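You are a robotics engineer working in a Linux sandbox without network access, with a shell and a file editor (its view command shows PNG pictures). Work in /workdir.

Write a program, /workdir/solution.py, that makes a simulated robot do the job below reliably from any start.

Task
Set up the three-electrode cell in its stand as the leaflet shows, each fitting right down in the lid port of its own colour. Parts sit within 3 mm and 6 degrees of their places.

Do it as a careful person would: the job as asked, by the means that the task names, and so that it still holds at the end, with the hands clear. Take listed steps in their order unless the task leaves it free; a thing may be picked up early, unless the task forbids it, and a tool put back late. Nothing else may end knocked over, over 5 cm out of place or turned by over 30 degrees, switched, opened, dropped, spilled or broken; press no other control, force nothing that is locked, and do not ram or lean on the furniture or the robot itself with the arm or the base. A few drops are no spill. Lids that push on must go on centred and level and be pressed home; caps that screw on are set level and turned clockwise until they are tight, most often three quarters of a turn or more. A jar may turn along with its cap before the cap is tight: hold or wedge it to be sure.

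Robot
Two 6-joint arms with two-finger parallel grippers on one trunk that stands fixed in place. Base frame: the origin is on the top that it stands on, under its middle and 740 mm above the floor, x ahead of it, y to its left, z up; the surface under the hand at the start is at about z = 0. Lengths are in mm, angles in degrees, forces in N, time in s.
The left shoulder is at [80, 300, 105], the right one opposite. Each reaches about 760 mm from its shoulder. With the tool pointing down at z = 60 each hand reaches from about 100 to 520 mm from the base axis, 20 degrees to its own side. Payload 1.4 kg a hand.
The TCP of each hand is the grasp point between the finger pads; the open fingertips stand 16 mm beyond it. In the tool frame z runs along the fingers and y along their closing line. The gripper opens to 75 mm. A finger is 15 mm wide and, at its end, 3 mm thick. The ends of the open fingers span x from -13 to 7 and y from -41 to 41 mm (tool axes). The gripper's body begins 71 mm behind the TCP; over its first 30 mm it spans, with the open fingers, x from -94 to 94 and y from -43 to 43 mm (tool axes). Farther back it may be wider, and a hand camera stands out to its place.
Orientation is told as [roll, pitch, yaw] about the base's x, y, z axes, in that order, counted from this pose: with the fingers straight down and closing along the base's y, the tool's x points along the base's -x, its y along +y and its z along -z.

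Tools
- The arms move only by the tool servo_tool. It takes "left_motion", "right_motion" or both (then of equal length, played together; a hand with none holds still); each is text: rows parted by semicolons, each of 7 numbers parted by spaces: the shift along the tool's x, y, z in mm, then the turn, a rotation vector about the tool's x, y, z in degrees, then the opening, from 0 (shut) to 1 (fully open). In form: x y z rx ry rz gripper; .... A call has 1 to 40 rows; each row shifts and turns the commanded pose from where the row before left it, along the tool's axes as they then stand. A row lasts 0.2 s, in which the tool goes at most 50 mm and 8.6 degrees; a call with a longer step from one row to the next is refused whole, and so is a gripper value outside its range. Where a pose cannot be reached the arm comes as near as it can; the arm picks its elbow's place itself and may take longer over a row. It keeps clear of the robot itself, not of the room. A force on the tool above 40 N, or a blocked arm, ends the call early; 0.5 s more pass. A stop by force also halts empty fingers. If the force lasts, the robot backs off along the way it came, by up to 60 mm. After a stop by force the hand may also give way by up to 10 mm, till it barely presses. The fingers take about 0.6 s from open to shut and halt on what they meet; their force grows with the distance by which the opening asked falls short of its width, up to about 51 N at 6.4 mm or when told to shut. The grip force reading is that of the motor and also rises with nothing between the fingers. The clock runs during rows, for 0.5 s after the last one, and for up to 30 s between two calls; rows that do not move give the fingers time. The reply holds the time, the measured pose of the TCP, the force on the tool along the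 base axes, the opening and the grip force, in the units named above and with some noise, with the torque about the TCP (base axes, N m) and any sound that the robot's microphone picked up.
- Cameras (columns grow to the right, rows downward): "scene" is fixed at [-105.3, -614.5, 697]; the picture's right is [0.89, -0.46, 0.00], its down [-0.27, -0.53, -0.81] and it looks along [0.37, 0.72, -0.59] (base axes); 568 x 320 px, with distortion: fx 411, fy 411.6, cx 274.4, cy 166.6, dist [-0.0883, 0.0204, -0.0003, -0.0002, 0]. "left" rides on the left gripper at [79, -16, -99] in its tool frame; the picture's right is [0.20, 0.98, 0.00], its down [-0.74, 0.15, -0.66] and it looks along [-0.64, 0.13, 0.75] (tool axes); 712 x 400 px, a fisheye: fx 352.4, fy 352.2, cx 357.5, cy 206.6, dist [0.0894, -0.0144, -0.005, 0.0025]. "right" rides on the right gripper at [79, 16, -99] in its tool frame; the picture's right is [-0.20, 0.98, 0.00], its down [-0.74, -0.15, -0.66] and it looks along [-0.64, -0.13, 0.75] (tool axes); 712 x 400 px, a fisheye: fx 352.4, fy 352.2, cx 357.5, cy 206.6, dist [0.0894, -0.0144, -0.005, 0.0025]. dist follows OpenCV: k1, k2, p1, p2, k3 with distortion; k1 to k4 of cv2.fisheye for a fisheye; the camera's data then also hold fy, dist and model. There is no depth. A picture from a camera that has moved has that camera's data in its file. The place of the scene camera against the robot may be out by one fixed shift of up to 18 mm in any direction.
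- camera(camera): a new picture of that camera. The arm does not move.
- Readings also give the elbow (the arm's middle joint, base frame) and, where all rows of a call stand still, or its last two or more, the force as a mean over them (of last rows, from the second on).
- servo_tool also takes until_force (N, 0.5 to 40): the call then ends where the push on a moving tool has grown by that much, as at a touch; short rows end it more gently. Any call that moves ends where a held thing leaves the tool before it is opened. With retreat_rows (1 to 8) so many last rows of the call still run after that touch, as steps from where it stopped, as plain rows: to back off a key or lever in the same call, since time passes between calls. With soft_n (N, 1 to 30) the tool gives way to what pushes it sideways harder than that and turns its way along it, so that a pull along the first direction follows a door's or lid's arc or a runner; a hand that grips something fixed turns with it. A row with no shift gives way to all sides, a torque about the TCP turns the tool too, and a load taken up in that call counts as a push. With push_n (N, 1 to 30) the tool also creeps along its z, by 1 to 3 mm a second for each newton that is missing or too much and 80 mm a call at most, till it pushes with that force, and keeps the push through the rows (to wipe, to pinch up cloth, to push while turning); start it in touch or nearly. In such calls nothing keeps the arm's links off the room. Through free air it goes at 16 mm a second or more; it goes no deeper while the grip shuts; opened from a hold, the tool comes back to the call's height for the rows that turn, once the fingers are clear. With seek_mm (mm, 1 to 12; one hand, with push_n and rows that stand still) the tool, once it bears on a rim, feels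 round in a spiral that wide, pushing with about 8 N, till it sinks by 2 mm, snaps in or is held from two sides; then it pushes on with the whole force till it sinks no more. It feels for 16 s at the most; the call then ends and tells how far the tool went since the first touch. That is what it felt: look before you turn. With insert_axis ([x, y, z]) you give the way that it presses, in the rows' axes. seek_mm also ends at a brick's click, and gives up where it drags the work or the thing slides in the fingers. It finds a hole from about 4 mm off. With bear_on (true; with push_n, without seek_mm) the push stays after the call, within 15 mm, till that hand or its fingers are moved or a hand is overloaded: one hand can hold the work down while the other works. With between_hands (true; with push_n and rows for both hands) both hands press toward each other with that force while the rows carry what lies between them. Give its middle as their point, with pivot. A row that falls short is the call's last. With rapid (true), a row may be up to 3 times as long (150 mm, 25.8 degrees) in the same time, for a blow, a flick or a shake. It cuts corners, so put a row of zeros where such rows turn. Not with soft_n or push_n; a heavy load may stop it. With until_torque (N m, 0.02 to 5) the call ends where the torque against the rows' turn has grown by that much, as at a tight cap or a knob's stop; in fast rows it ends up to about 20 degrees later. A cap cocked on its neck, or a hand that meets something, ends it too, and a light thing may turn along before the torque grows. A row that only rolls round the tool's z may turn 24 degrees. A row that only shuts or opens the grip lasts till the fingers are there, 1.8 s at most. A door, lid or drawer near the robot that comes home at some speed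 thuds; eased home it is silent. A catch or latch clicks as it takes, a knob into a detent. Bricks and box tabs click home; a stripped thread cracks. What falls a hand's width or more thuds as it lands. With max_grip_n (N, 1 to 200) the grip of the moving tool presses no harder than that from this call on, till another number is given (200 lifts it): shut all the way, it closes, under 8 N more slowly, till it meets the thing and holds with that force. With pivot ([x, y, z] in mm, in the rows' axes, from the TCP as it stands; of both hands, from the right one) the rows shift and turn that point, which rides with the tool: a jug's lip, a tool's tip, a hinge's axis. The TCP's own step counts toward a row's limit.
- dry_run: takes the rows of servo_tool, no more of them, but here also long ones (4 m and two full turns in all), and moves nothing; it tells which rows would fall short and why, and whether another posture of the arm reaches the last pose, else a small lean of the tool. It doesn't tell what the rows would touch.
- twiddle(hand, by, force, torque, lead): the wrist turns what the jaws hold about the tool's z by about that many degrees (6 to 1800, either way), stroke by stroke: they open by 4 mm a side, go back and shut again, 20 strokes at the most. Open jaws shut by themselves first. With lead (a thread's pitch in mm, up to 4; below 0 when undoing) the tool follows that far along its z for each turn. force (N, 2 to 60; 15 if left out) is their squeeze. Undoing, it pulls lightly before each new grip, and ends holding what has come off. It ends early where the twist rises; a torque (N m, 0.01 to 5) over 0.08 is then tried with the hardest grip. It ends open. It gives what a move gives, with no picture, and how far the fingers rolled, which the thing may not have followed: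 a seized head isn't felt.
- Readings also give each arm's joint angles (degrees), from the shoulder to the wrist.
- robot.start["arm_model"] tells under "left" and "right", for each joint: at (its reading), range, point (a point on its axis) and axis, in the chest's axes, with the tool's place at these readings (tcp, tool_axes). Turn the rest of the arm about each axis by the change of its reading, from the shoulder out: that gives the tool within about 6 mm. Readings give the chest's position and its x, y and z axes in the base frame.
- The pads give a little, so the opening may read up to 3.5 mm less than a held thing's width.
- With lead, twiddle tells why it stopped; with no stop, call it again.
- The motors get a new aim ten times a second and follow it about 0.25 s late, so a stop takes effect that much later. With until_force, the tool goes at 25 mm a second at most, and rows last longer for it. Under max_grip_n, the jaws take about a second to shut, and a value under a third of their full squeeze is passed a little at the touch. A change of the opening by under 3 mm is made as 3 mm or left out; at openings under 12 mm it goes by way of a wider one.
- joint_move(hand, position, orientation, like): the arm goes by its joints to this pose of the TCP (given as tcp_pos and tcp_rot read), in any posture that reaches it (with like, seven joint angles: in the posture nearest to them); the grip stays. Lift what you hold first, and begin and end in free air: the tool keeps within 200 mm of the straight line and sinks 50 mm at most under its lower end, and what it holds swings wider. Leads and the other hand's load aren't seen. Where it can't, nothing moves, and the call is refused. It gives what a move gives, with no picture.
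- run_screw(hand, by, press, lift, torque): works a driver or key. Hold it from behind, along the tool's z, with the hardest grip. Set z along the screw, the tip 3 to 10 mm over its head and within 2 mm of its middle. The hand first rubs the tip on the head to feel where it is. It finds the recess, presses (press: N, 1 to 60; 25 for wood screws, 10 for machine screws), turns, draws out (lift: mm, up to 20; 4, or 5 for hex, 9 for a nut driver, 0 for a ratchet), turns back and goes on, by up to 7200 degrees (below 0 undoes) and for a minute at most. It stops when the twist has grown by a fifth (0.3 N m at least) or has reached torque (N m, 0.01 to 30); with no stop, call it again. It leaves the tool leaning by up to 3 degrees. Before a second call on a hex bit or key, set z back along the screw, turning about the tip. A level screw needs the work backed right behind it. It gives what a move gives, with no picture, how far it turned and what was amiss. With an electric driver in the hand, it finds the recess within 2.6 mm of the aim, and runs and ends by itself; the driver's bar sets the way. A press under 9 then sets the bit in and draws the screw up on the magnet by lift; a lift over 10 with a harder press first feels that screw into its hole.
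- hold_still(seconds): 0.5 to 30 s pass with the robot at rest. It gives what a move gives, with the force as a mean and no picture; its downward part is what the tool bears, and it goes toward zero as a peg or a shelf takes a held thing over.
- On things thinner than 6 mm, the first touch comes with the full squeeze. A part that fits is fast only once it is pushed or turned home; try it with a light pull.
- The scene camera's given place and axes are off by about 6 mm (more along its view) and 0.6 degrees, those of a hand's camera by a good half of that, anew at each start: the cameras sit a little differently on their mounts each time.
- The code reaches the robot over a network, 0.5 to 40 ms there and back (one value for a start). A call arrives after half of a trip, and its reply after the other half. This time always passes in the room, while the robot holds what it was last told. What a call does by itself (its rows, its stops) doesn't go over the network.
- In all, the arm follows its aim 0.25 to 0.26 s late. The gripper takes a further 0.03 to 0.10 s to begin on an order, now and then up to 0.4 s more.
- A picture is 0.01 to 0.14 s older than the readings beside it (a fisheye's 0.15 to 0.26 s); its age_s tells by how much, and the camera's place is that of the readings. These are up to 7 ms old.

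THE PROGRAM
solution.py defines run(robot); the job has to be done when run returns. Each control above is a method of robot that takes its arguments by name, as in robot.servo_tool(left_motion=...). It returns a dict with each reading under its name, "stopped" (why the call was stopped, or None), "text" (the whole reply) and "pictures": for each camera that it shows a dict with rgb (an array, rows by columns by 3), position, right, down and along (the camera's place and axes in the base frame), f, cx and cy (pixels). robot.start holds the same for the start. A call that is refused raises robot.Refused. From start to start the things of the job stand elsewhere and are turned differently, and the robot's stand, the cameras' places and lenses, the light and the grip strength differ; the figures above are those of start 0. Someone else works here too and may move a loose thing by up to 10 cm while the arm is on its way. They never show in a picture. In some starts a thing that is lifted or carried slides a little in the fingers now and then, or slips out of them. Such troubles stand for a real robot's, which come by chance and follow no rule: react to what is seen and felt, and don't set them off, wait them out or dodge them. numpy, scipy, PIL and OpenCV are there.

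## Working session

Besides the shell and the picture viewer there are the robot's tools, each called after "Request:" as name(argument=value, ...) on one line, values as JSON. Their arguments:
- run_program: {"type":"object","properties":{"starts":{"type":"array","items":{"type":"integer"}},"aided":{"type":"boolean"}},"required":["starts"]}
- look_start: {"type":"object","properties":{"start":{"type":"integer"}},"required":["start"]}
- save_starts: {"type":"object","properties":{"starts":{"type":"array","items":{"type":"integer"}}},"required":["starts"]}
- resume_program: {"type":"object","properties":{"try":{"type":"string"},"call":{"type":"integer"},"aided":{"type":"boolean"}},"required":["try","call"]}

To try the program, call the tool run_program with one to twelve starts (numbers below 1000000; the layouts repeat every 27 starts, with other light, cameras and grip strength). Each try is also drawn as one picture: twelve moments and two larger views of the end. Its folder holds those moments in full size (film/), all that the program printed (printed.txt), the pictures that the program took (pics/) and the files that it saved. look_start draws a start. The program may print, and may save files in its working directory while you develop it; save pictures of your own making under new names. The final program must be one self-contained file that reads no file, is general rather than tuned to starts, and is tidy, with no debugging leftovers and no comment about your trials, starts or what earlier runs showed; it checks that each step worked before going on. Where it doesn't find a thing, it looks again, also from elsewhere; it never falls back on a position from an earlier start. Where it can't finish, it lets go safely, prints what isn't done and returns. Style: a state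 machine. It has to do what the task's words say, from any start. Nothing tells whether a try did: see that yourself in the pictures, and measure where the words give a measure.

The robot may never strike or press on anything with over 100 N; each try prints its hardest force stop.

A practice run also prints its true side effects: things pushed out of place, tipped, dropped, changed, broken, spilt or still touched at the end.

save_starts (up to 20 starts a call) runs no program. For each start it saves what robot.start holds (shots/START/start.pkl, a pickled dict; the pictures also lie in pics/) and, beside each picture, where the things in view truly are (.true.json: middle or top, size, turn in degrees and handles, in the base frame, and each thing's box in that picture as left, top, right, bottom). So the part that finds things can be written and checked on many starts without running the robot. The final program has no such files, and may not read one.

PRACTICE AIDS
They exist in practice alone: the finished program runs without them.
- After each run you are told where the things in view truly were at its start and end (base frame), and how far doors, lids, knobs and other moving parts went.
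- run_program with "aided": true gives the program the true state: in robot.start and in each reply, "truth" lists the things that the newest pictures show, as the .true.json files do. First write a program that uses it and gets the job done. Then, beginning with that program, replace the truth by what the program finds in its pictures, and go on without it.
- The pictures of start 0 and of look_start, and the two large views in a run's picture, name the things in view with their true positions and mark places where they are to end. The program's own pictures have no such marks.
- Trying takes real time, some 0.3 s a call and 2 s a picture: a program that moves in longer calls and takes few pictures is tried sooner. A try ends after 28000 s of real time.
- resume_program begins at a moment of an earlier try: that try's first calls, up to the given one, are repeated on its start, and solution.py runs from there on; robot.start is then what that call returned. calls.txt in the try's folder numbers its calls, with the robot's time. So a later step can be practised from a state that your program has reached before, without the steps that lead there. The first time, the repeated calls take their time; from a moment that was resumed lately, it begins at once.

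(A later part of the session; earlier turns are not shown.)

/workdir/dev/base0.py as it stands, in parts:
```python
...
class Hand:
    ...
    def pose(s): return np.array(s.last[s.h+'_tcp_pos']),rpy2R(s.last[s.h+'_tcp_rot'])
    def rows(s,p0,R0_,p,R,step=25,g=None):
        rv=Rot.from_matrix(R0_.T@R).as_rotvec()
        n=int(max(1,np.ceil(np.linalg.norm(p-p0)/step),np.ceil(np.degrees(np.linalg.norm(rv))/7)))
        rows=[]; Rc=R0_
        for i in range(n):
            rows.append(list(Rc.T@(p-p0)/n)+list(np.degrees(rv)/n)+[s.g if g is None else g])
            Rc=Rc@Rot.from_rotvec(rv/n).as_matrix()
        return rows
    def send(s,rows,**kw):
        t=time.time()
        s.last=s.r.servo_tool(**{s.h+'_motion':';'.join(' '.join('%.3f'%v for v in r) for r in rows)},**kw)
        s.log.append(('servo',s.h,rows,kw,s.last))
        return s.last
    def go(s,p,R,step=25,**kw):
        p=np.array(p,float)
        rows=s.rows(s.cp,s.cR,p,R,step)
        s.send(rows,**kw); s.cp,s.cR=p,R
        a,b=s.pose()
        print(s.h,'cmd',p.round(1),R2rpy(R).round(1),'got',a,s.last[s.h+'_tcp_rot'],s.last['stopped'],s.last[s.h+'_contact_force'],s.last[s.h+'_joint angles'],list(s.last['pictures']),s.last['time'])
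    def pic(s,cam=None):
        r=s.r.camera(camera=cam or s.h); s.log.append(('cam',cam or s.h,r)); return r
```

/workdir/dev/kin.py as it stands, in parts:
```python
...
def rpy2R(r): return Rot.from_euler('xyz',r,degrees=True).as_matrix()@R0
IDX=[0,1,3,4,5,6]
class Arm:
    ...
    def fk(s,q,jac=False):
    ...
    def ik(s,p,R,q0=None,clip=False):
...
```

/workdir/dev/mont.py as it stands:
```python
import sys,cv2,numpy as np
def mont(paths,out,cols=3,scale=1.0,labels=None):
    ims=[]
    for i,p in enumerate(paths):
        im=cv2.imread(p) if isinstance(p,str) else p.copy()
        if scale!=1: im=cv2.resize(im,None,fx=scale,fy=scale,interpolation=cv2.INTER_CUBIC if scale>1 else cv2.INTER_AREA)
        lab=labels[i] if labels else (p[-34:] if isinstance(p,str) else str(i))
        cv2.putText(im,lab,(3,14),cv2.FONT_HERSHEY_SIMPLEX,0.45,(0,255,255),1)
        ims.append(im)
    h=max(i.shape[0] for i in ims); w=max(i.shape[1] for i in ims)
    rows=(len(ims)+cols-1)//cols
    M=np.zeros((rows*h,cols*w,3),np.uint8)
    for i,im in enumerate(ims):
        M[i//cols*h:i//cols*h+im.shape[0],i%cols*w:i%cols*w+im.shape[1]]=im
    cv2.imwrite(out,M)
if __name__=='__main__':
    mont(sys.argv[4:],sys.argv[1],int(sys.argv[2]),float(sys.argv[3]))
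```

Request:
run_program(starts=[0], aided=true)

```text
start 0: the program ran to its end; ended at 31 s after 46 calls; force stops 0; side effects: none; picture: runs/005_start0/film.png
truly, at the start (base frame, mm): cell stand middle [293.0, 167.0, 18.0], turned -149.0 degrees; glass cell middle [370.0, 338.0, 35.0], turned 109.0 degrees; cell lid middle [352.0, 427.0, 10.0], turned 163.0 degrees; port stopper middle [137.0, -91.0, 77.0], turned -93.0 degrees; gas tube middle [134.0, -171.0, 66.0], turned -93.0 degrees; counter electrode middle [141.0, -11.0, 73.0], turned -93.0 degrees; reference electrode middle [136.0, -131.0, 80.0], turned -93.0 degrees; working electrode middle [139.0, -51.0, 87.0], turned -93.0 degrees; leaflet middle [536.0, 200.0, 133.0], turned -90.0 degrees; cap middle [610.0, -310.0, 129.0], turned -80.0 degrees; lab bottle middle [610.0, -310.0, 68.0], turned -80.0 degrees; conical flask middle [610.0, -430.0, 73.0], turned -90.0 degrees; electrode holder middle [137.0, -91.0, 39.0], turned -93.0 degrees; box of nitrile gloves middle [610.0, 650.0, 33.0], turned -86.0 degrees
truly, at the end (base frame, mm): cell stand middle [293.0, 167.0, 18.0], turned -149.0 degrees; glass cell middle [370.0, 338.0, 35.0], turned 109.0 degrees; cell lid middle [352.0, 427.0, 10.0], turned 163.0 degrees; port stopper middle [137.0, -91.0, 77.0], turned -93.0 degrees; gas tube middle [134.0, -171.0, 66.0], turned -93.0 degrees; counter electrode middle [141.0, -11.0, 73.0], turned -93.0 degrees; reference electrode middle [136.0, -131.0, 80.0], turned -93.0 degrees; working electrode middle [139.0, -51.0, 87.0], turned -93.0 degrees; electrode holder middle [137.0, -91.0, 39.0], turned -93.0 degrees; cap middle [610.0, -310.0, 129.0], turned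 -80.0 degrees; lab bottle middle [610.0, -310.0, 68.0], turned -80.0 degrees; conical flask middle [610.0, -430.0, 73.0], turned -90.0 degrees
2, -42.1, 6.3] None [5.6, 2.4, 1.6] [-7.3, -20.3, 0.0, 134.4, 23.8, 89.6, -0.7] [] 10.3
left cmd [320. 330.  70.] [ -0. -30.   7.] got [329.4 332.4  79.8] [-0.1, -32.8, 6.7] None [-0.8, 1.8, 1.9] [-7.0, -19.8, 0.0, 134.5, 32.5, 89.8, -0.2] [] 11.5
left cmd [320. 330. 120.] [0. 0. 7.] got [324.6 331.2 117.9] [-0.3, -2.1, 7.0] None [-3.7, 0.0, -2.3] [-6.9, 6.4, 0.0, 99.1, 72.4, 89.7, 0.1] [] 13.1
left cmd [370. 338. 100.] [0. 0. 7.] got [365.2 337.1 101.1] [-0.3, 0.3, 7.1] None [-6.5, -1.2, -3.0] [-7.1, 17.7, 0.0, 89.4, 73.1, 89.7, 0.0] [] 14.2
left cmd [293. 167. 150.] [  0.   0. -30.] got [293.4 166.7 142. ] [-0.6, 1.2, -30.1] None [-0.1, 0.5, -2.5] [29.4, 10.1, 0.0, 90.0, 81.2, 89.4, -0.6] [] 16.4
left cmd [320. 150.  80.] [  0.   0. -30.] got [319.5 151.   86.5] [-0.6, -0.3, -30.1] None [0.4, 1.2, 2.7] [29.6, 15.8, 0.0, 95.2, 68.7, 89.4, -0.5] [] 17.8
left cmd [293. 167.  70.] [  0.   0. -30.] got [292.1 166.5  68.4] [-0.6, 1.5, -30.1] None [5.0, -2.0, 1.0] [29.6, 11.4, 0.0, 105.3, 64.8, 89.4, -0.4] [] 18.7
left cmd [293. 167.  70.] [ -0. -30. -30.] got [289.5 169.2  68.3] [-0.1, -27.8, -29.8] None [3.4, -2.3, 1.6] [29.6, -16.5, 0.0, 133.2, 35.5, 89.7, -0.2] [] 20.3
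left cmd [230. 100. 170.] [  0. -30. -60.] got [234.3 100.7 166.9] [0.2, -30.6, -58.7] None [-0.7, 3.9, -4.1] [46.9, -19.3, 0.0, 113.4, 55.7, 84.2, -10.2] [] 22.2
left cmd [190.  50. 150.] [  0. -30. -90.] got [191.   57.7 146.3] [-0.6, -28.8, -87.6] None [-0.9, 2.5, -2.7] [56.9, -13.9, 0.0, 113.4, 55.5, 75.3, -27.5] [] 23.7
left cmd [230.  10. 150.] [   0.  -30. -100.] got [230.1  10.3 147.9] [0.7, -30.0, -98.9] None [-4.2, 3.3, -3.0] [54.4, 0.1, 0.0, 100.7, 56.4, 70.0, -40.2] [] 24.9
left cmd [230. -40. 130.] [   0.  -35. -120.] got [234.8 -35.9 128.4] [0.2, -34.0, -117.8] None [-3.6, 3.6, -3.3] [54.9, 12.0, 0.0, 92.3, 58.4, 60.2, -58.2] [] 26.1
left cmd [230. -60. 110.] [   0.  -35. -130.] got [233.7 -56.2 108.8] [-0.1, -34.4, -127.9] None [-4.0, 5.4, -3.0] [56.1, 19.3, 0.0, 87.0, 61.7, 57.5, -68.4] [] 27.0
left cmd [220. -90. 130.] [  -0.  -30. -140.] got [220.5 -92.8 134.7] [1.1, -31.3, -139.8] None [-3.9, 6.9, -4.2] [61.4, 29.2, 0.0, 66.0, 76.6, 59.7, -75.8] [] 28.1
left cmd [220. -40. 200.] [   0.  -30. -100.] got [217.5 -44.  198.4] [-0.2, -30.0, -102.4] None [3.3, -5.6, 4.4] [60.8, 11.3, 0.0, 76.8, 68.7, 70.5, -37.5] [] 29.9
left cmd [140. -20. 200.] [  0. -30. -85.] got [139.3 -19.9 198. ] [-0.4, -29.1, -87.0] None [1.3, -3.9, 4.2] [74.2, -2.6, 0.0, 92.3, 61.8, 83.5, -11.2] [] 31.3
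```

```bash
cd /workdir; python3 -c "
import sys,glob; sys.path.insert(0,'dev')
from mont import *
fs=sorted(glob.glob('runs/005_start0/pics/*_left.png'))[1:]
ims=[cv2.imread(f)[::-1,::-1] for f in fs]; lb=[f[-12:] for f in fs]
mont(ims[:12],'/tmp/m1.png',3,0.9,lb[:12]); mont(ims[12:],'/tmp/m2.png',3,0.9,lb[12:])
"
```

```text
(no output)
```

View /tmp/m1.png

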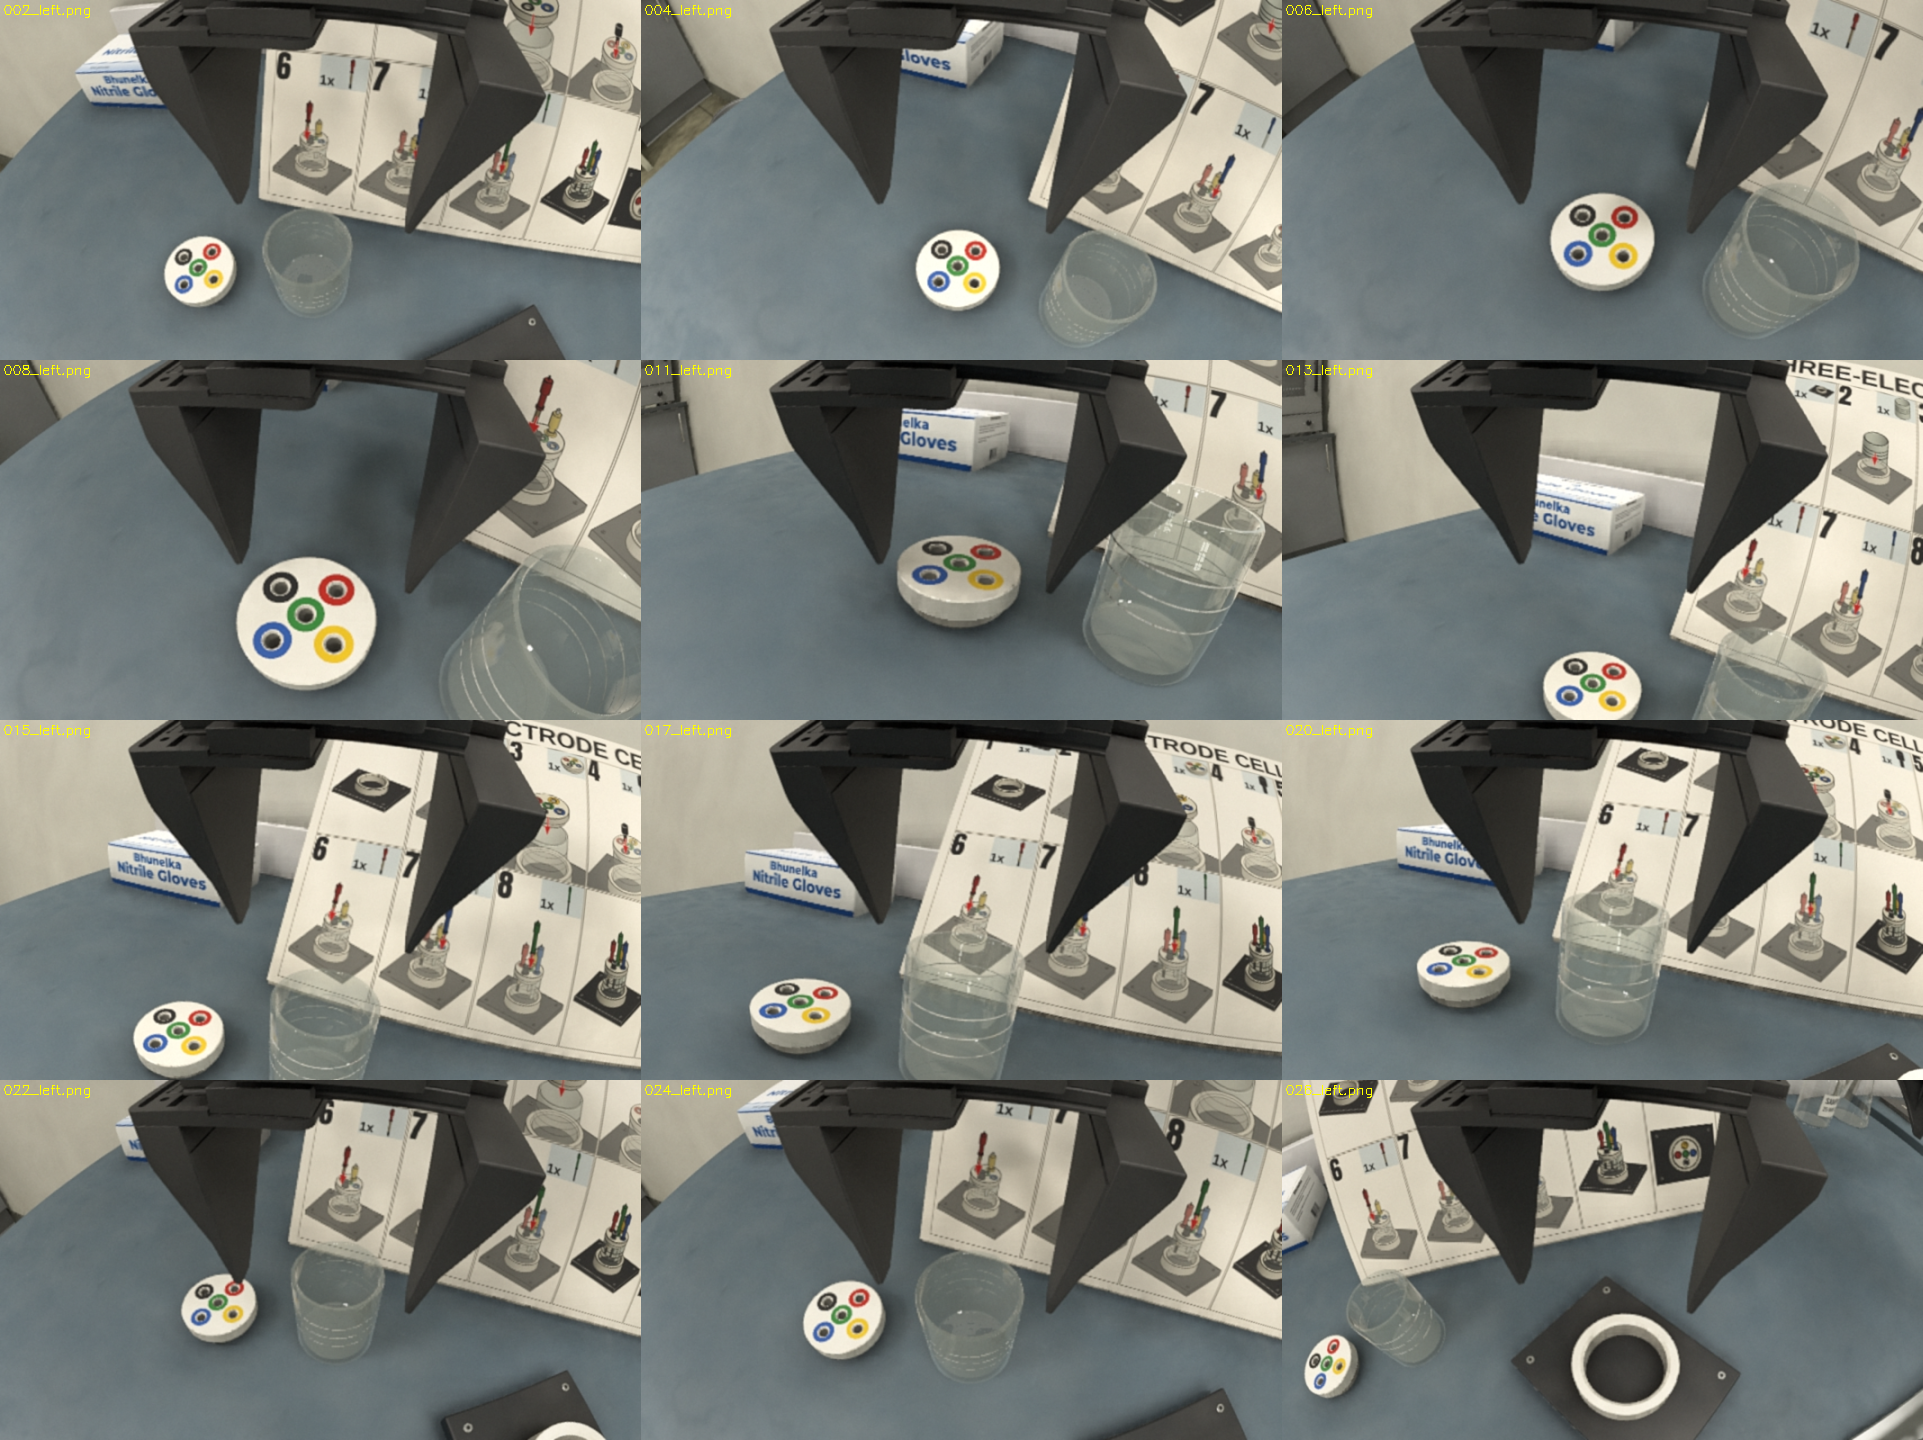

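View /tmp/m2.png

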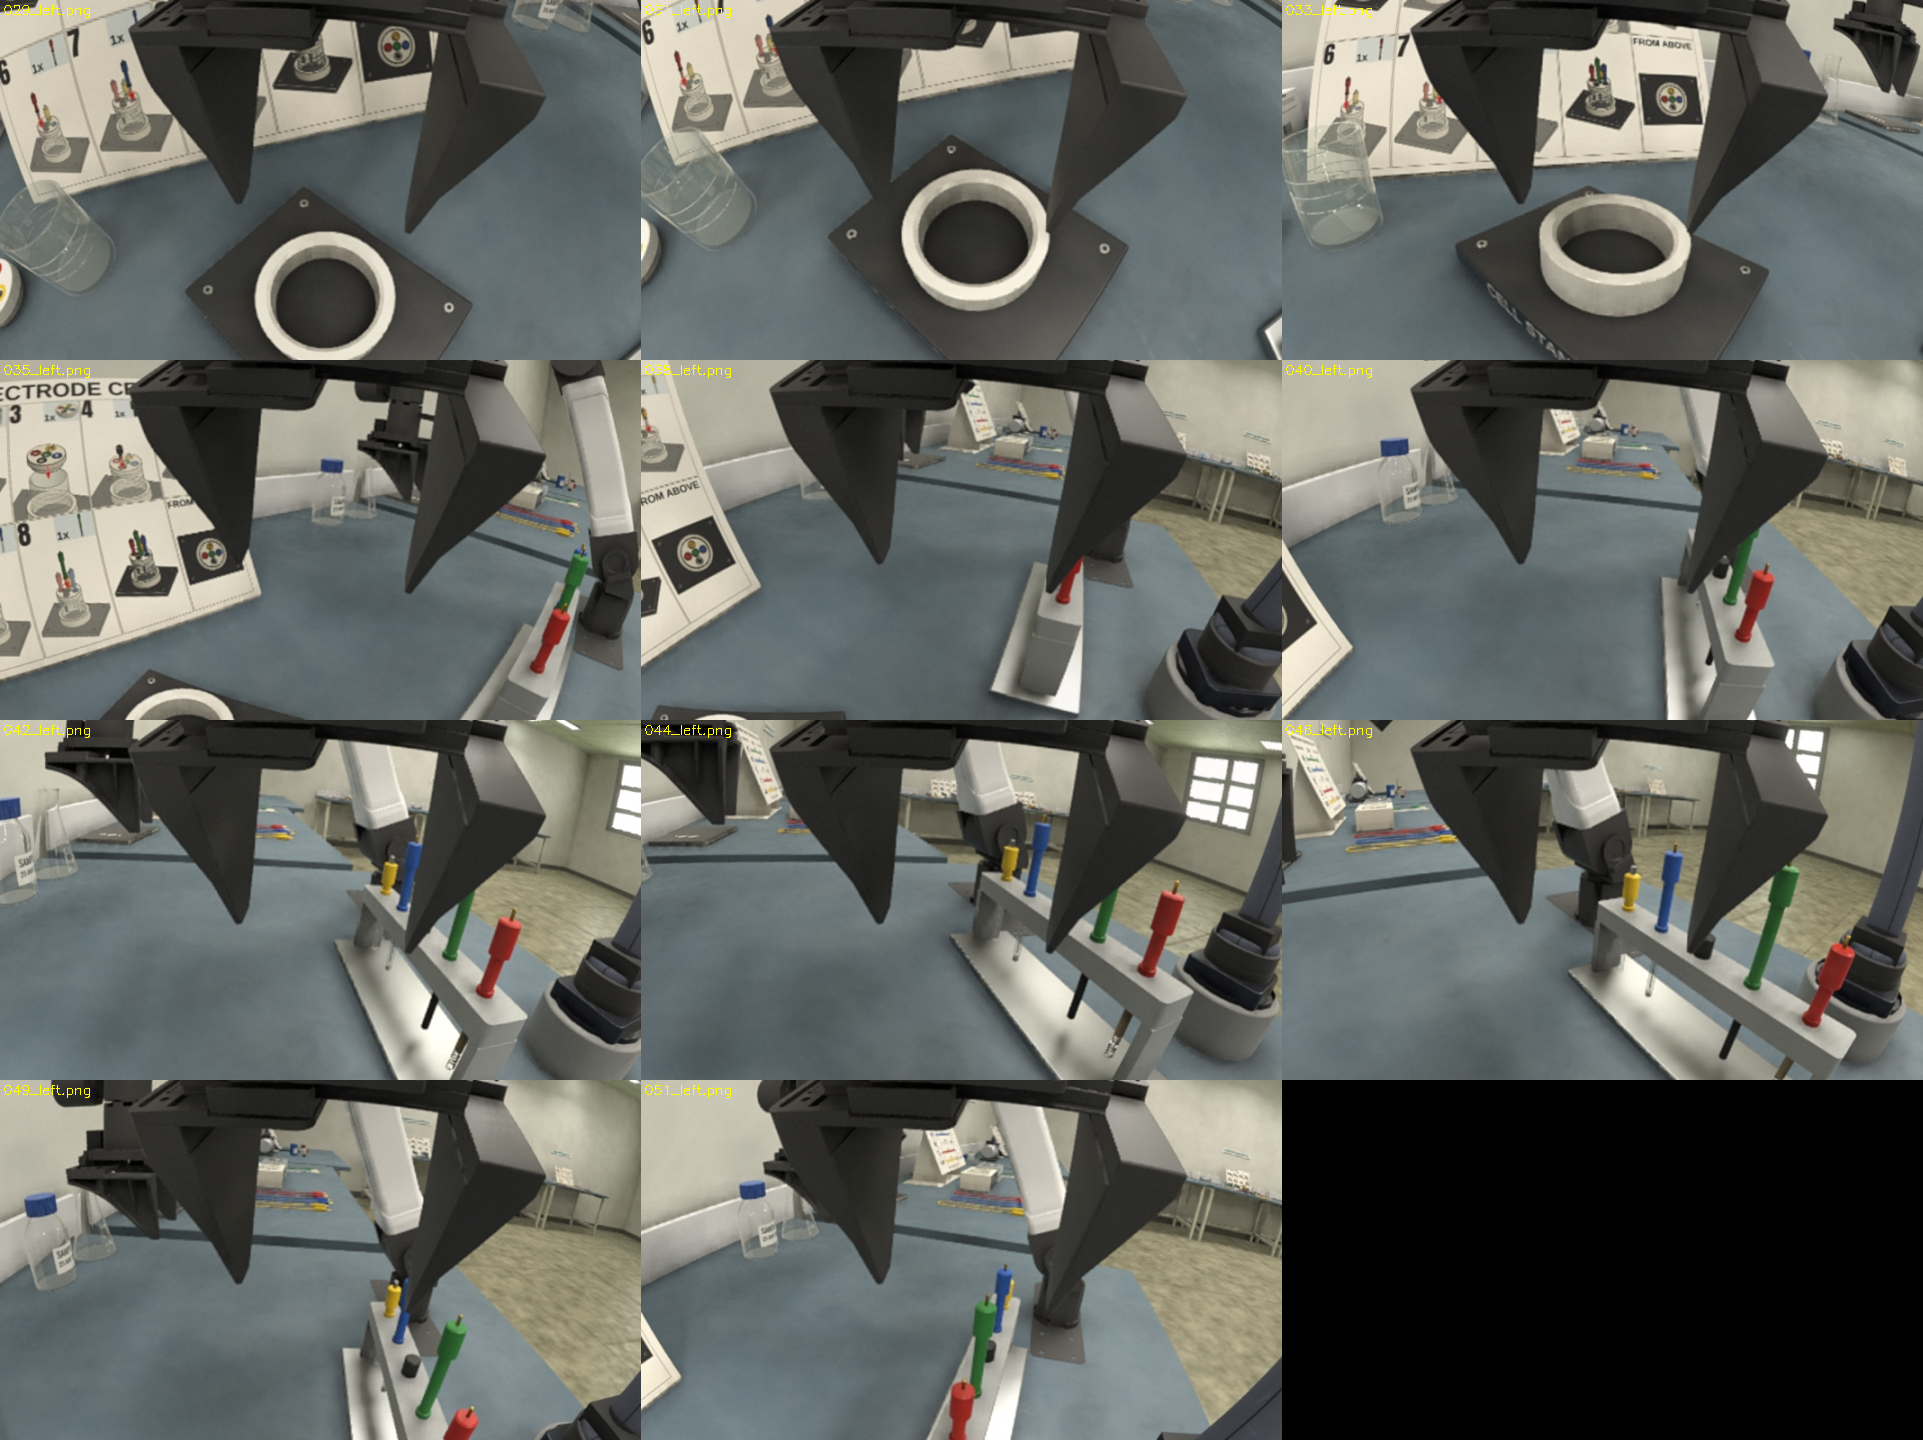

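```bash
cd /workdir; cat > dev/an1.py <<'E'
import sys,re; sys.path.insert(0,'dev')
from kin import *
np.set_printoptions(precision=2,suppress=True,linewidth=200)
d=pickle.load(open('shots/0/start.pkl','rb'))
a=Arm(d,'left')
for run in ('004_start0','005_start0'):
    log=pickle.load(open(f'runs/{run}/log.pkl','rb'))
    p=np.array(d['left_tcp_pos']); R=rpy2R(d['left_tcp_rot']); qp=a.at
    for e in log:
        if e[0]=='servo' and e[1]=='left':
            for r in e[2]:
                p=p+R@r[:3]; R=R@Rot.from_rotvec(r[3:6],degrees=True).as_matrix()
            q=np.array(e[4]['left_joint angles'])[IDX]
            qc=a.ik(p,R,q)
            pf,Rf=a.fk(q)
            print('dq',(qc-qp).round(0),'err',q-qc,'fkerr',pf-e[4]['left_tcp_pos'])
            qp=qc
print([k for k in log[0][4]]); print(log[1][2].keys()); print(log[1][2]['truth'][:2])
E
python3 dev/an1.py
```

```text
dq [  1. -29.  18.  -5.   1.   0.] err [-0.35  0.26 -0.86  0.9  -0.62 -0.31] fkerr [ 0.32 -0.02  0.29]
dq [ -1.  -9.   8. -19.  -0.  -1.] err [ 0.43  0.58 -0.77  2.18 -0.09  0.62] fkerr [-0.    0.1   0.17]
dq [-4.  6.  2. -8. -2. -3.] err [ 0.2  -0.53 -0.75  1.81  0.85  0.76] fkerr [-0.12  0.04  0.33]
dq [  2.   7. -21.  13.   1.   2.] err [-0.37 -0.93  0.77 -1.86 -0.4  -0.72] fkerr [-0.08 -0.03  0.17]
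dq [17.  3. -3.  1. 10. 14.] err [-0.28 -0.64  0.89 -0.68 -1.17 -1.38] fkerr [ 0.4  -0.06 -0.18]
dq [ 15.   9. -10.   4.   8.  13.] err [-0.17 -0.72  0.99 -0.81 -1.1  -1.24] fkerr [-0.29 -0.11 -0.51]
dq [12.  3. -2. -1.  9. 10.] err [-0.36 -0.96  1.05  0.77 -1.76 -1.36] fkerr [-0.09  0.05  0.35]
dq [-3.  4. 10. -6. -7.  1.] err [ 0.37 -1.03 -0.39  0.94  0.7  -0.76] fkerr [-0.06 -0.35  0.39]
dq [-14. -13.  16.  -6.  -6. -13.] err [ 0.22  1.19 -0.93  1.19  0.92  1.27] fkerr [ 0.19 -0.18 -0.14]
dq [-18.  -7.   7.  -3.  -9. -16.] err [ 0.2   1.02 -0.8   0.85  1.05  1.42] fkerr [0.05 0.12 0.21]
dq [ -6. -11.   7.   4.   1.  -6.] err [ 0.25  0.81 -0.72 -0.59 -0.5   1.15] fkerr [ 0.3  -0.43  0.31]
dq [-18.   6.  -1.  -5.   0.   2.] err [ 0.2  -0.87  1.1   0.46 -0.2  -0.9 ] fkerr [ 0.21 -0.13  0.07]
dq [  0.   1.  12. -13.   0.   0.] err [ 0.1  -0.86 -0.58  1.43 -0.2  -0.9 ] fkerr [ 0.25 -0.19  0.11]
dq [-1. 10. -7. -2. -0. -1.] err [ 0.42 -1.29  1.19  0.5  -0.2  -0.48] fkerr [ 0.02 -0.02 -0.26]
dq [ -0. -35.  42. -38.  -2.   0.] err [ 0.31  0.86 -0.94  2.51  0.45 -0.64] fkerr [ 0.26 -0.05  0.49]
dq [ -1.  -9. -12.  21.  -0.  -1.] err [ 0.31  0.52  0.88 -1.79  0.35 -0.12] fkerr [-0.06 -0.08  0.3 ]
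dq [18.  4. -3. -1.  2.  4.] err [-0.29 -0.76  1.01  0.14 -0.8  -0.69] fkerr [0.41 0.14 0.05]
dq [ -0. -12.  21. -24.  -0.   0.] err [-0.28  0.7  -0.76  2.95 -0.39 -0.69] fkerr [-0.11  0.01  0.02]
dq [ 0.  2.  0. 13.  0.  0.] err [-0.47 -0.64 -0.87 -1.3  -0.44 -0.61] fkerr [ 0.12  0.12 -0.01]
dq [ -0.  26. -37.  41.  -0.  -0.] err [-0.23 -0.89  1.1  -2.32 -0.3  -0.24] fkerr [ 0.06 -0.26  0.21]
dq [-0. 11. -9. -2. -0. -0.] err [-0.09 -0.96  0.89  0.26 -0.3   0.01] fkerr [-0.11 -0.11  0.73]
dq [ 37. -10.   1.   9.  -0.  -0.] err [-0.35  1.14  0.74 -0.58 -0.6  -0.35] fkerr [ 0.05  0.22 -0.05]
dq [  0.   7.   7. -14.   0.   0.] err [-0.37 -0.64 -0.8   1.14 -0.6  -0.48] fkerr [ 0.22 -0.17  0.37]
dq [-0. -6. 10. -4. -0. -0.] err [-0.15  1.37 -0.98  1.11 -0.6  -0.15] fkerr [ 0.07 -0.11 -0.  ]
dq [ -0. -28.  28. -30.  -0.  -0.] err [-0.05  1.06 -1.1   2.24 -0.13  0.1 ] fkerr [-0.24 -0.33  0.36]
dq [ 18.  -1. -22.  24.  -6. -11.] err [-0.61 -0.25  1.06 -1.6   0.41  0.66] fkerr [ 0.11 -0.35  0.3 ]
dq [ 10.   6.   0.  -2.  -9. -18.] err [-0.72 -0.49  0.92  0.56  0.83  1.27] fkerr [-0.07  0.2  -0.18]
dq [ -4.  14. -13.   3.  -6. -13.] err [ 0.3  -0.72  1.3  -1.5   1.04  1.58] fkerr [0.1  0.13 0.01]
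dq [  1.  12.  -8.   2. -10. -18.] err [-0.43 -0.54  0.97 -1.06  1.43  1.78] fkerr [ 0.11 -0.24 -0.47]
dq [  1.   8.  -6.   3.  -2. -10.] err [-0.41 -0.75  1.22 -1.22  0.86  1.71] fkerr [-0.19 -0.32 -0.1 ]
dq [  5.  10. -20.  15.   4.  -6.] err [-0.29 -0.71  0.24 -1.06 -0.99  0.76] fkerr [ 0.11 -0.08  0.28]
dq [ -1. -20.  12. -10.  11.  41.] err [ 0.38  1.04 -0.89  0.64 -0.93 -1.91] fkerr [ 0.08  0.07 -0.33]
dq [ 14. -14.  15.  -7.  13.  27.] err [-0.35  0.82 -0.72  0.98 -1.3  -2.13] fkerr [0.52 0.05 0.47]
['stopped', 'text', 'time', 'left_tcp_pos', 'left_tcp_rot', 'left_contact_force', 'left_wrist_torque', 'left_gripper_width', 'left_grasp_force', 'left_joint angles', 'left_elbow', 'right_tcp_pos', 'right_tcp_rot', 'right_contact_force', 'right_wrist_torque', 'right_gripper_width', 'right_grasp_force', 'right_joint angles', 'right_elbow', "left joints allow a turn about the tool's z of", 'chest position', 'chest axes', 'truth', 'pictures']
dict_keys(['stopped', 'text', 'taken', 'truth', 'pictures'])
[{'name': 'cell stand', 'centre': [293.0, 167.0, 18.0], 'size': [140.0, 110.0, 35.0], 'yaw': -149.0, 'tilt': 0, 'foot_top_z': [0.0, 35.0]}, {'name': 'glass cell', 'centre': [370.0, 338.0, 35.0], 'size': [57.0, 57.0, 70.0], 'yaw': 109.0, 'tilt': 0, 'foot_top_z': [0.0, 70.0]}]
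```

```bash
cd /workdir; python3 -c "
import sys,glob; sys.path.insert(0,'dev')
from mont import *
def c(n,x,y,w=180,h=180,r='005_start0'): return cv2.imread('runs/%s/pics/%03d_left.png'%(r,n))[::-1,::-1][y:y+h,x:x+w]
mont([c(8,250,205),c(11,265,160),c(11,500,170),c(33,280,190),c(31,285,175),c(20,275,180),c(44,490,170),c(44,400,200),c(46,330,130)],'/tmp/m1.png',3,3.4)
"
```

```text
(no output)
```

View /tmp/m1.png

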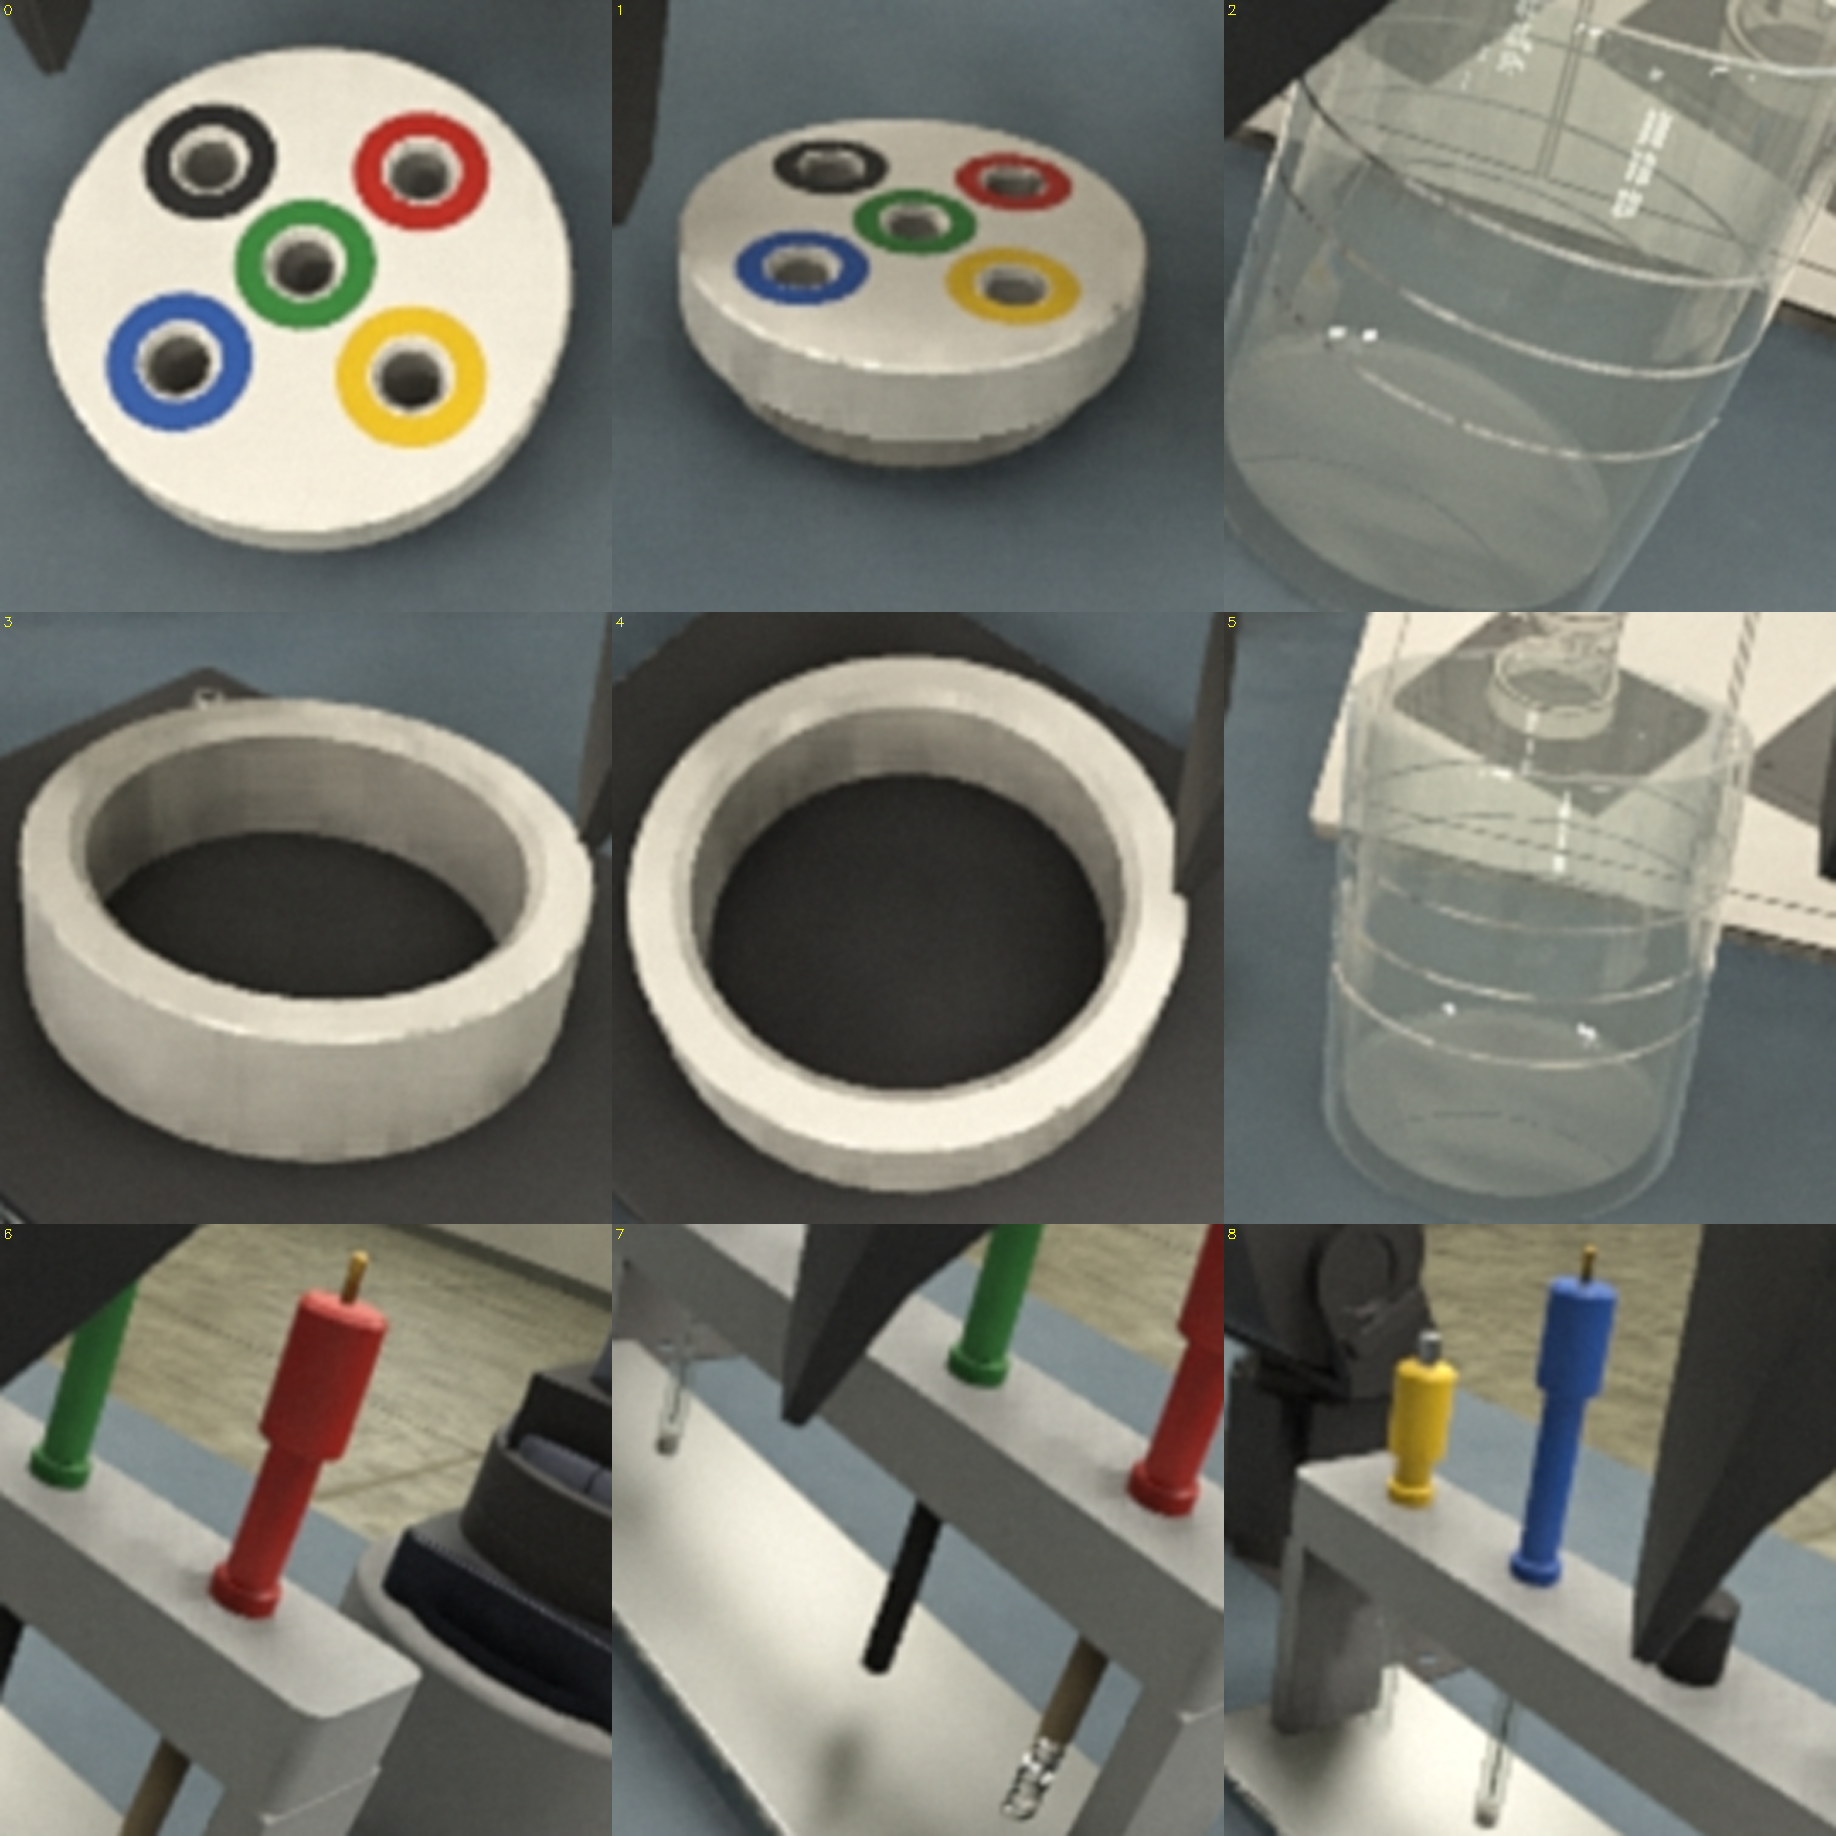

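```bash
cd /workdir; (cat dev/base0.py; sed -n '/^IDX/,/^if __name__/p' dev/kin.py | head -n -1; cat) > solution.py <<'E'
def look(h,cam,target):
    d=np.array(target,float)-cam; yaw=np.degrees(np.arctan2(d[1],d[0]))+(-11.5 if h=='left' else 11.5)
    tilt=49.5+np.degrees(np.arctan2(d[2],np.hypot(d[0],d[1])))+12
    R=rpy2R([0,-tilt,yaw]); off=np.array([79,-16 if h=='left' else 16,-99.])
    return np.array(cam)-R@off,R
def run(robot):
    log=[]
    L=Hand(robot,'left',log); R=Hand(robot,'right',log)
    A=Arm(robot.start,'right')
    R.go([380,-200,120],rpy2R([0,0,0]))
    L.go([330,250,200],rpy2R([0,-30,0]))
    L.go(*look('left',np.array([280,150,200.]),[380,-200,170])); L.pic()
    L.go(*look('left',np.array([310,70,170.]),[380,-200,170])); L.pic()
    R.go([380,-200,120],rpy2R([0,0,45])); L.pic()
    R.go([380,-200,120],rpy2R([0,0,105])); L.pic()
    R.g=0.15; R.go([380,-200,120],rpy2R([0,0,105])); L.pic(); R.pic()
    R.go([380,-200,120],rpy2R([0,0,15])); L.pic()
    R.go([380,-200,120],rpy2R([0,-40,15])); L.pic()
    R.g=0.0; R.go([380,-200,120],rpy2R([0,-40,15])); L.pic(); R.pic()
    L.go([330,250,200],rpy2R([0,-30,0]))
    R.go([330,-300,180],rpy2R([0,-35,0]))
    q0=A.ik(R.cp,R.cR)
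    out=[]
    def qgo(q):
        p,Rm=A.fk(q); R.send(R.rows(R.cp,R.cR,p,Rm)); R.cp,R.cR=p,Rm
        qq=A.ik(*R.pose(),q)
        print('q',(q-q0).round(2),(qq-q0).round(2),R.last['right_contact_force'],R.last['time'])
    np.set_printoptions(suppress=True,linewidth=200)
    for k in range(3): qgo(q0)
    for v in list(np.arange(0,2.6,0.25))+list(np.arange(2.5,-2.6,-0.25))+list(np.arange(-2.5,0.1,0.5)): qgo(q0+v)
    for k in range(3): qgo(q0)
    pickle.dump(log,open('log.pkl','wb'))
E
```

```text
(no output)
```

Request:
run_program(starts=[0])

```text
start 0: the program ran to its end; ended at 57 s after 66 calls; force stops 0; side effects: none; picture: runs/006_start0/film.png
truly, at the start (base frame, mm): cell stand middle [293.0, 167.0, 18.0], turned -149.0 degrees; glass cell middle [370.0, 338.0, 35.0], turned 109.0 degrees; cell lid middle [352.0, 427.0, 10.0], turned 163.0 degrees; port stopper middle [137.0, -91.0, 77.0], turned -93.0 degrees; gas tube middle [134.0, -171.0, 66.0], turned -93.0 degrees; counter electrode middle [141.0, -11.0, 73.0], turned -93.0 degrees; reference electrode middle [136.0, -131.0, 80.0], turned -93.0 degrees; working electrode middle [139.0, -51.0, 87.0], turned -93.0 degrees; leaflet middle [536.0, 200.0, 133.0], turned -90.0 degrees; cap middle [610.0, -310.0, 129.0], turned -80.0 degrees; lab bottle middle [610.0, -310.0, 68.0], turned -80.0 degrees; conical flask middle [610.0, -430.0, 73.0], turned -90.0 degrees; electrode holder middle [137.0, -91.0, 39.0], turned -93.0 degrees; box of nitrile gloves middle [610.0, 650.0, 33.0], turned -86.0 degrees
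truly, at the end (base frame, mm): glass cell middle [370.0, 338.0, 35.0], turned 109.0 degrees; cell lid middle [352.0, 427.0, 10.0], turned 163.0 degrees; port stopper middle [137.0, -91.0, 77.0], turned -93.0 degrees; gas tube middle [134.0, -171.0, 66.0], turned -93.0 degrees; reference electrode middle [136.0, -131.0, 80.0], turned -93.0 degrees; working electrode middle [139.0, -51.0, 87.0], turned -93.0 degrees; leaflet middle [536.0, 200.0, 133.0], turned -90.0 degrees; cap middle [610.0, -310.0, 129.0], turned -80.0 degrees; lab bottle middle [610.0, -310.0, 68.0], turned -80.0 degrees; electrode holder middle [137.0, -91.0, 39.0], turned -93.0 degrees; conical flask middle [610.0, -430.0, 73.0], turned -90.0 degrees

q [2. 2. 2. 2. 2. 2.] [1.89 1.85 1.85 1.73 1.88 1.56] [0.2, 1.4, 1.3] 36.5
q [1.75 1.75 1.75 1.75 1.75 1.75] [1.92 1.76 1.92 1.66 1.9  1.59] [-0.5, -0.5, -0.9] 37.3
q [1.5 1.5 1.5 1.5 1.5 1.5] [1.89 1.77 1.89 1.68 1.93 1.65] [-0.8, 1.7, -2.7] 38.0
q [1.25 1.25 1.25 1.25 1.25 1.25] [1.56 1.8  1.87 1.66 1.72 1.62] [-0.3, 2.1, -1.4] 38.8
q [1. 1. 1. 1. 1. 1.] [1.23 1.51 1.88 1.63 1.26 1.32] [0.3, 2.4, -1.9] 39.5
q [0.75 0.75 0.75 0.75 0.75 0.75] [0.96 1.36 1.73 1.43 1.04 1.09] [0.5, 2.1, -1.4] 40.2
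q [0.5 0.5 0.5 0.5 0.5 0.5] [0.77 0.98 1.67 1.35 0.7  0.83] [-0.1, 1.8, -3.3] 41.0
q [0.25 0.25 0.25 0.25 0.25 0.25] [0.61 0.72 1.56 0.92 0.67 0.6 ] [-0.3, 1.1, -3.0] 41.7
q [0. 0. 0. 0. 0. 0.] [0.37 0.8  0.83 0.88 0.4  0.48] [-0.1, 2.4, -2.5] 42.4
q [-0.25 -0.25 -0.25 -0.25 -0.25 -0.25] [0.02 0.35 0.82 0.52 0.12 0.19] [-0.1, 1.6, -2.3] 43.2
q [-0.5 -0.5 -0.5 -0.5 -0.5 -0.5] [-0.35  0.23  0.58  0.29 -0.23 -0.04] [-0.6, 1.9, -2.5] 43.9
q [-0.75 -0.75 -0.75 -0.75 -0.75 -0.75] [-0.27 -0.14  0.54 -0.1  -0.18  0.03] [-0.1, 1.1, -2.8] 44.6
q [-1. -1. -1. -1. -1. -1.] [-0.51 -0.47  0.23 -0.26 -0.38 -0.25] [0.1, 3.0, -3.5] 45.4
q [-1.25 -1.25 -1.25 -1.25 -1.25 -1.25] [-0.79 -0.79 -0.08 -0.53 -0.61 -0.56] [0.0, 1.5, -2.8] 46.1
q [-1.5 -1.5 -1.5 -1.5 -1.5 -1.5] [-1.11 -0.77 -0.57 -0.55 -1.04 -0.73] [-0.4, 1.3, -3.8] 47.0
q [-1.75 -1.75 -1.75 -1.75 -1.75 -1.75] [-1.56 -1.11 -0.67 -0.91 -1.33 -1.07] [0.9, 2.7, -3.0] 47.7
q [-2. -2. -2. -2. -2. -2.] [-1.75 -1.22 -0.96 -1.19 -1.61 -1.53] [0.2, 2.3, -2.2] 48.4
q [-2.25 -2.25 -2.25 -2.25 -2.25 -2.25] [-1.93 -1.67 -1.16 -1.53 -1.85 -1.65] [-1.0, 0.7, -2.4] 49.1
q [-2.5 -2.5 -2.5 -2.5 -2.5 -2.5] [-1.97 -1.9  -1.35 -1.71 -1.88 -1.89] [1.2, 2.5, -2.5] 49.9
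q [-2.5 -2.5 -2.5 -2.5 -2.5 -2.5] [-1.91 -1.84 -1.46 -1.67 -1.75 -1.85] [0.0, 1.9, -2.8] 50.6
q [-2. -2. -2. -2. -2. -2.] [-2.02 -1.84 -1.43 -1.69 -1.82 -1.94] [0.2, 0.9, -1.5] 51.4
q [-1.5 -1.5 -1.5 -1.5 -1.5 -1.5] [-1.91 -1.85 -1.4  -1.71 -1.81 -1.93] [-0.7, -1.1, -0.2] 52.1
q [-1. -1. -1. -1. -1. -1.] [-1.44 -1.48 -1.53 -1.56 -1.62 -1.96] [-0.9, -1.7, 1.9] 53.0
q [-0.5 -0.5 -0.5 -0.5 -0.5 -0.5] [-0.88 -1.11 -1.23 -1.45 -1.1  -1.62] [-0.7, -2.3, 2.3] 53.8
q [0. 0. 0. 0. 0. 0.] [-0.23 -0.71 -0.52 -1.07 -0.52 -0.82] [-1.2, -1.1, 1.8] 54.5
q [0. 0. 0. 0. 0. 0.] [-0.23 -0.7  -0.5  -1.   -0.52 -0.82] [-0.3, -1.1, 2.4] 55.2
q [0. 0. 0. 0. 0. 0.] [-0.2  -0.64 -0.56 -0.9  -0.5  -0.8 ] [0.5, -0.5, 2.2] 56.0
q [0. 0. 0. 0. 0. 0.] [-0.2  -0.64 -0.53 -0.92 -0.5  -0.8 ] [0.6, -0.4, 2.2] 56.7
```

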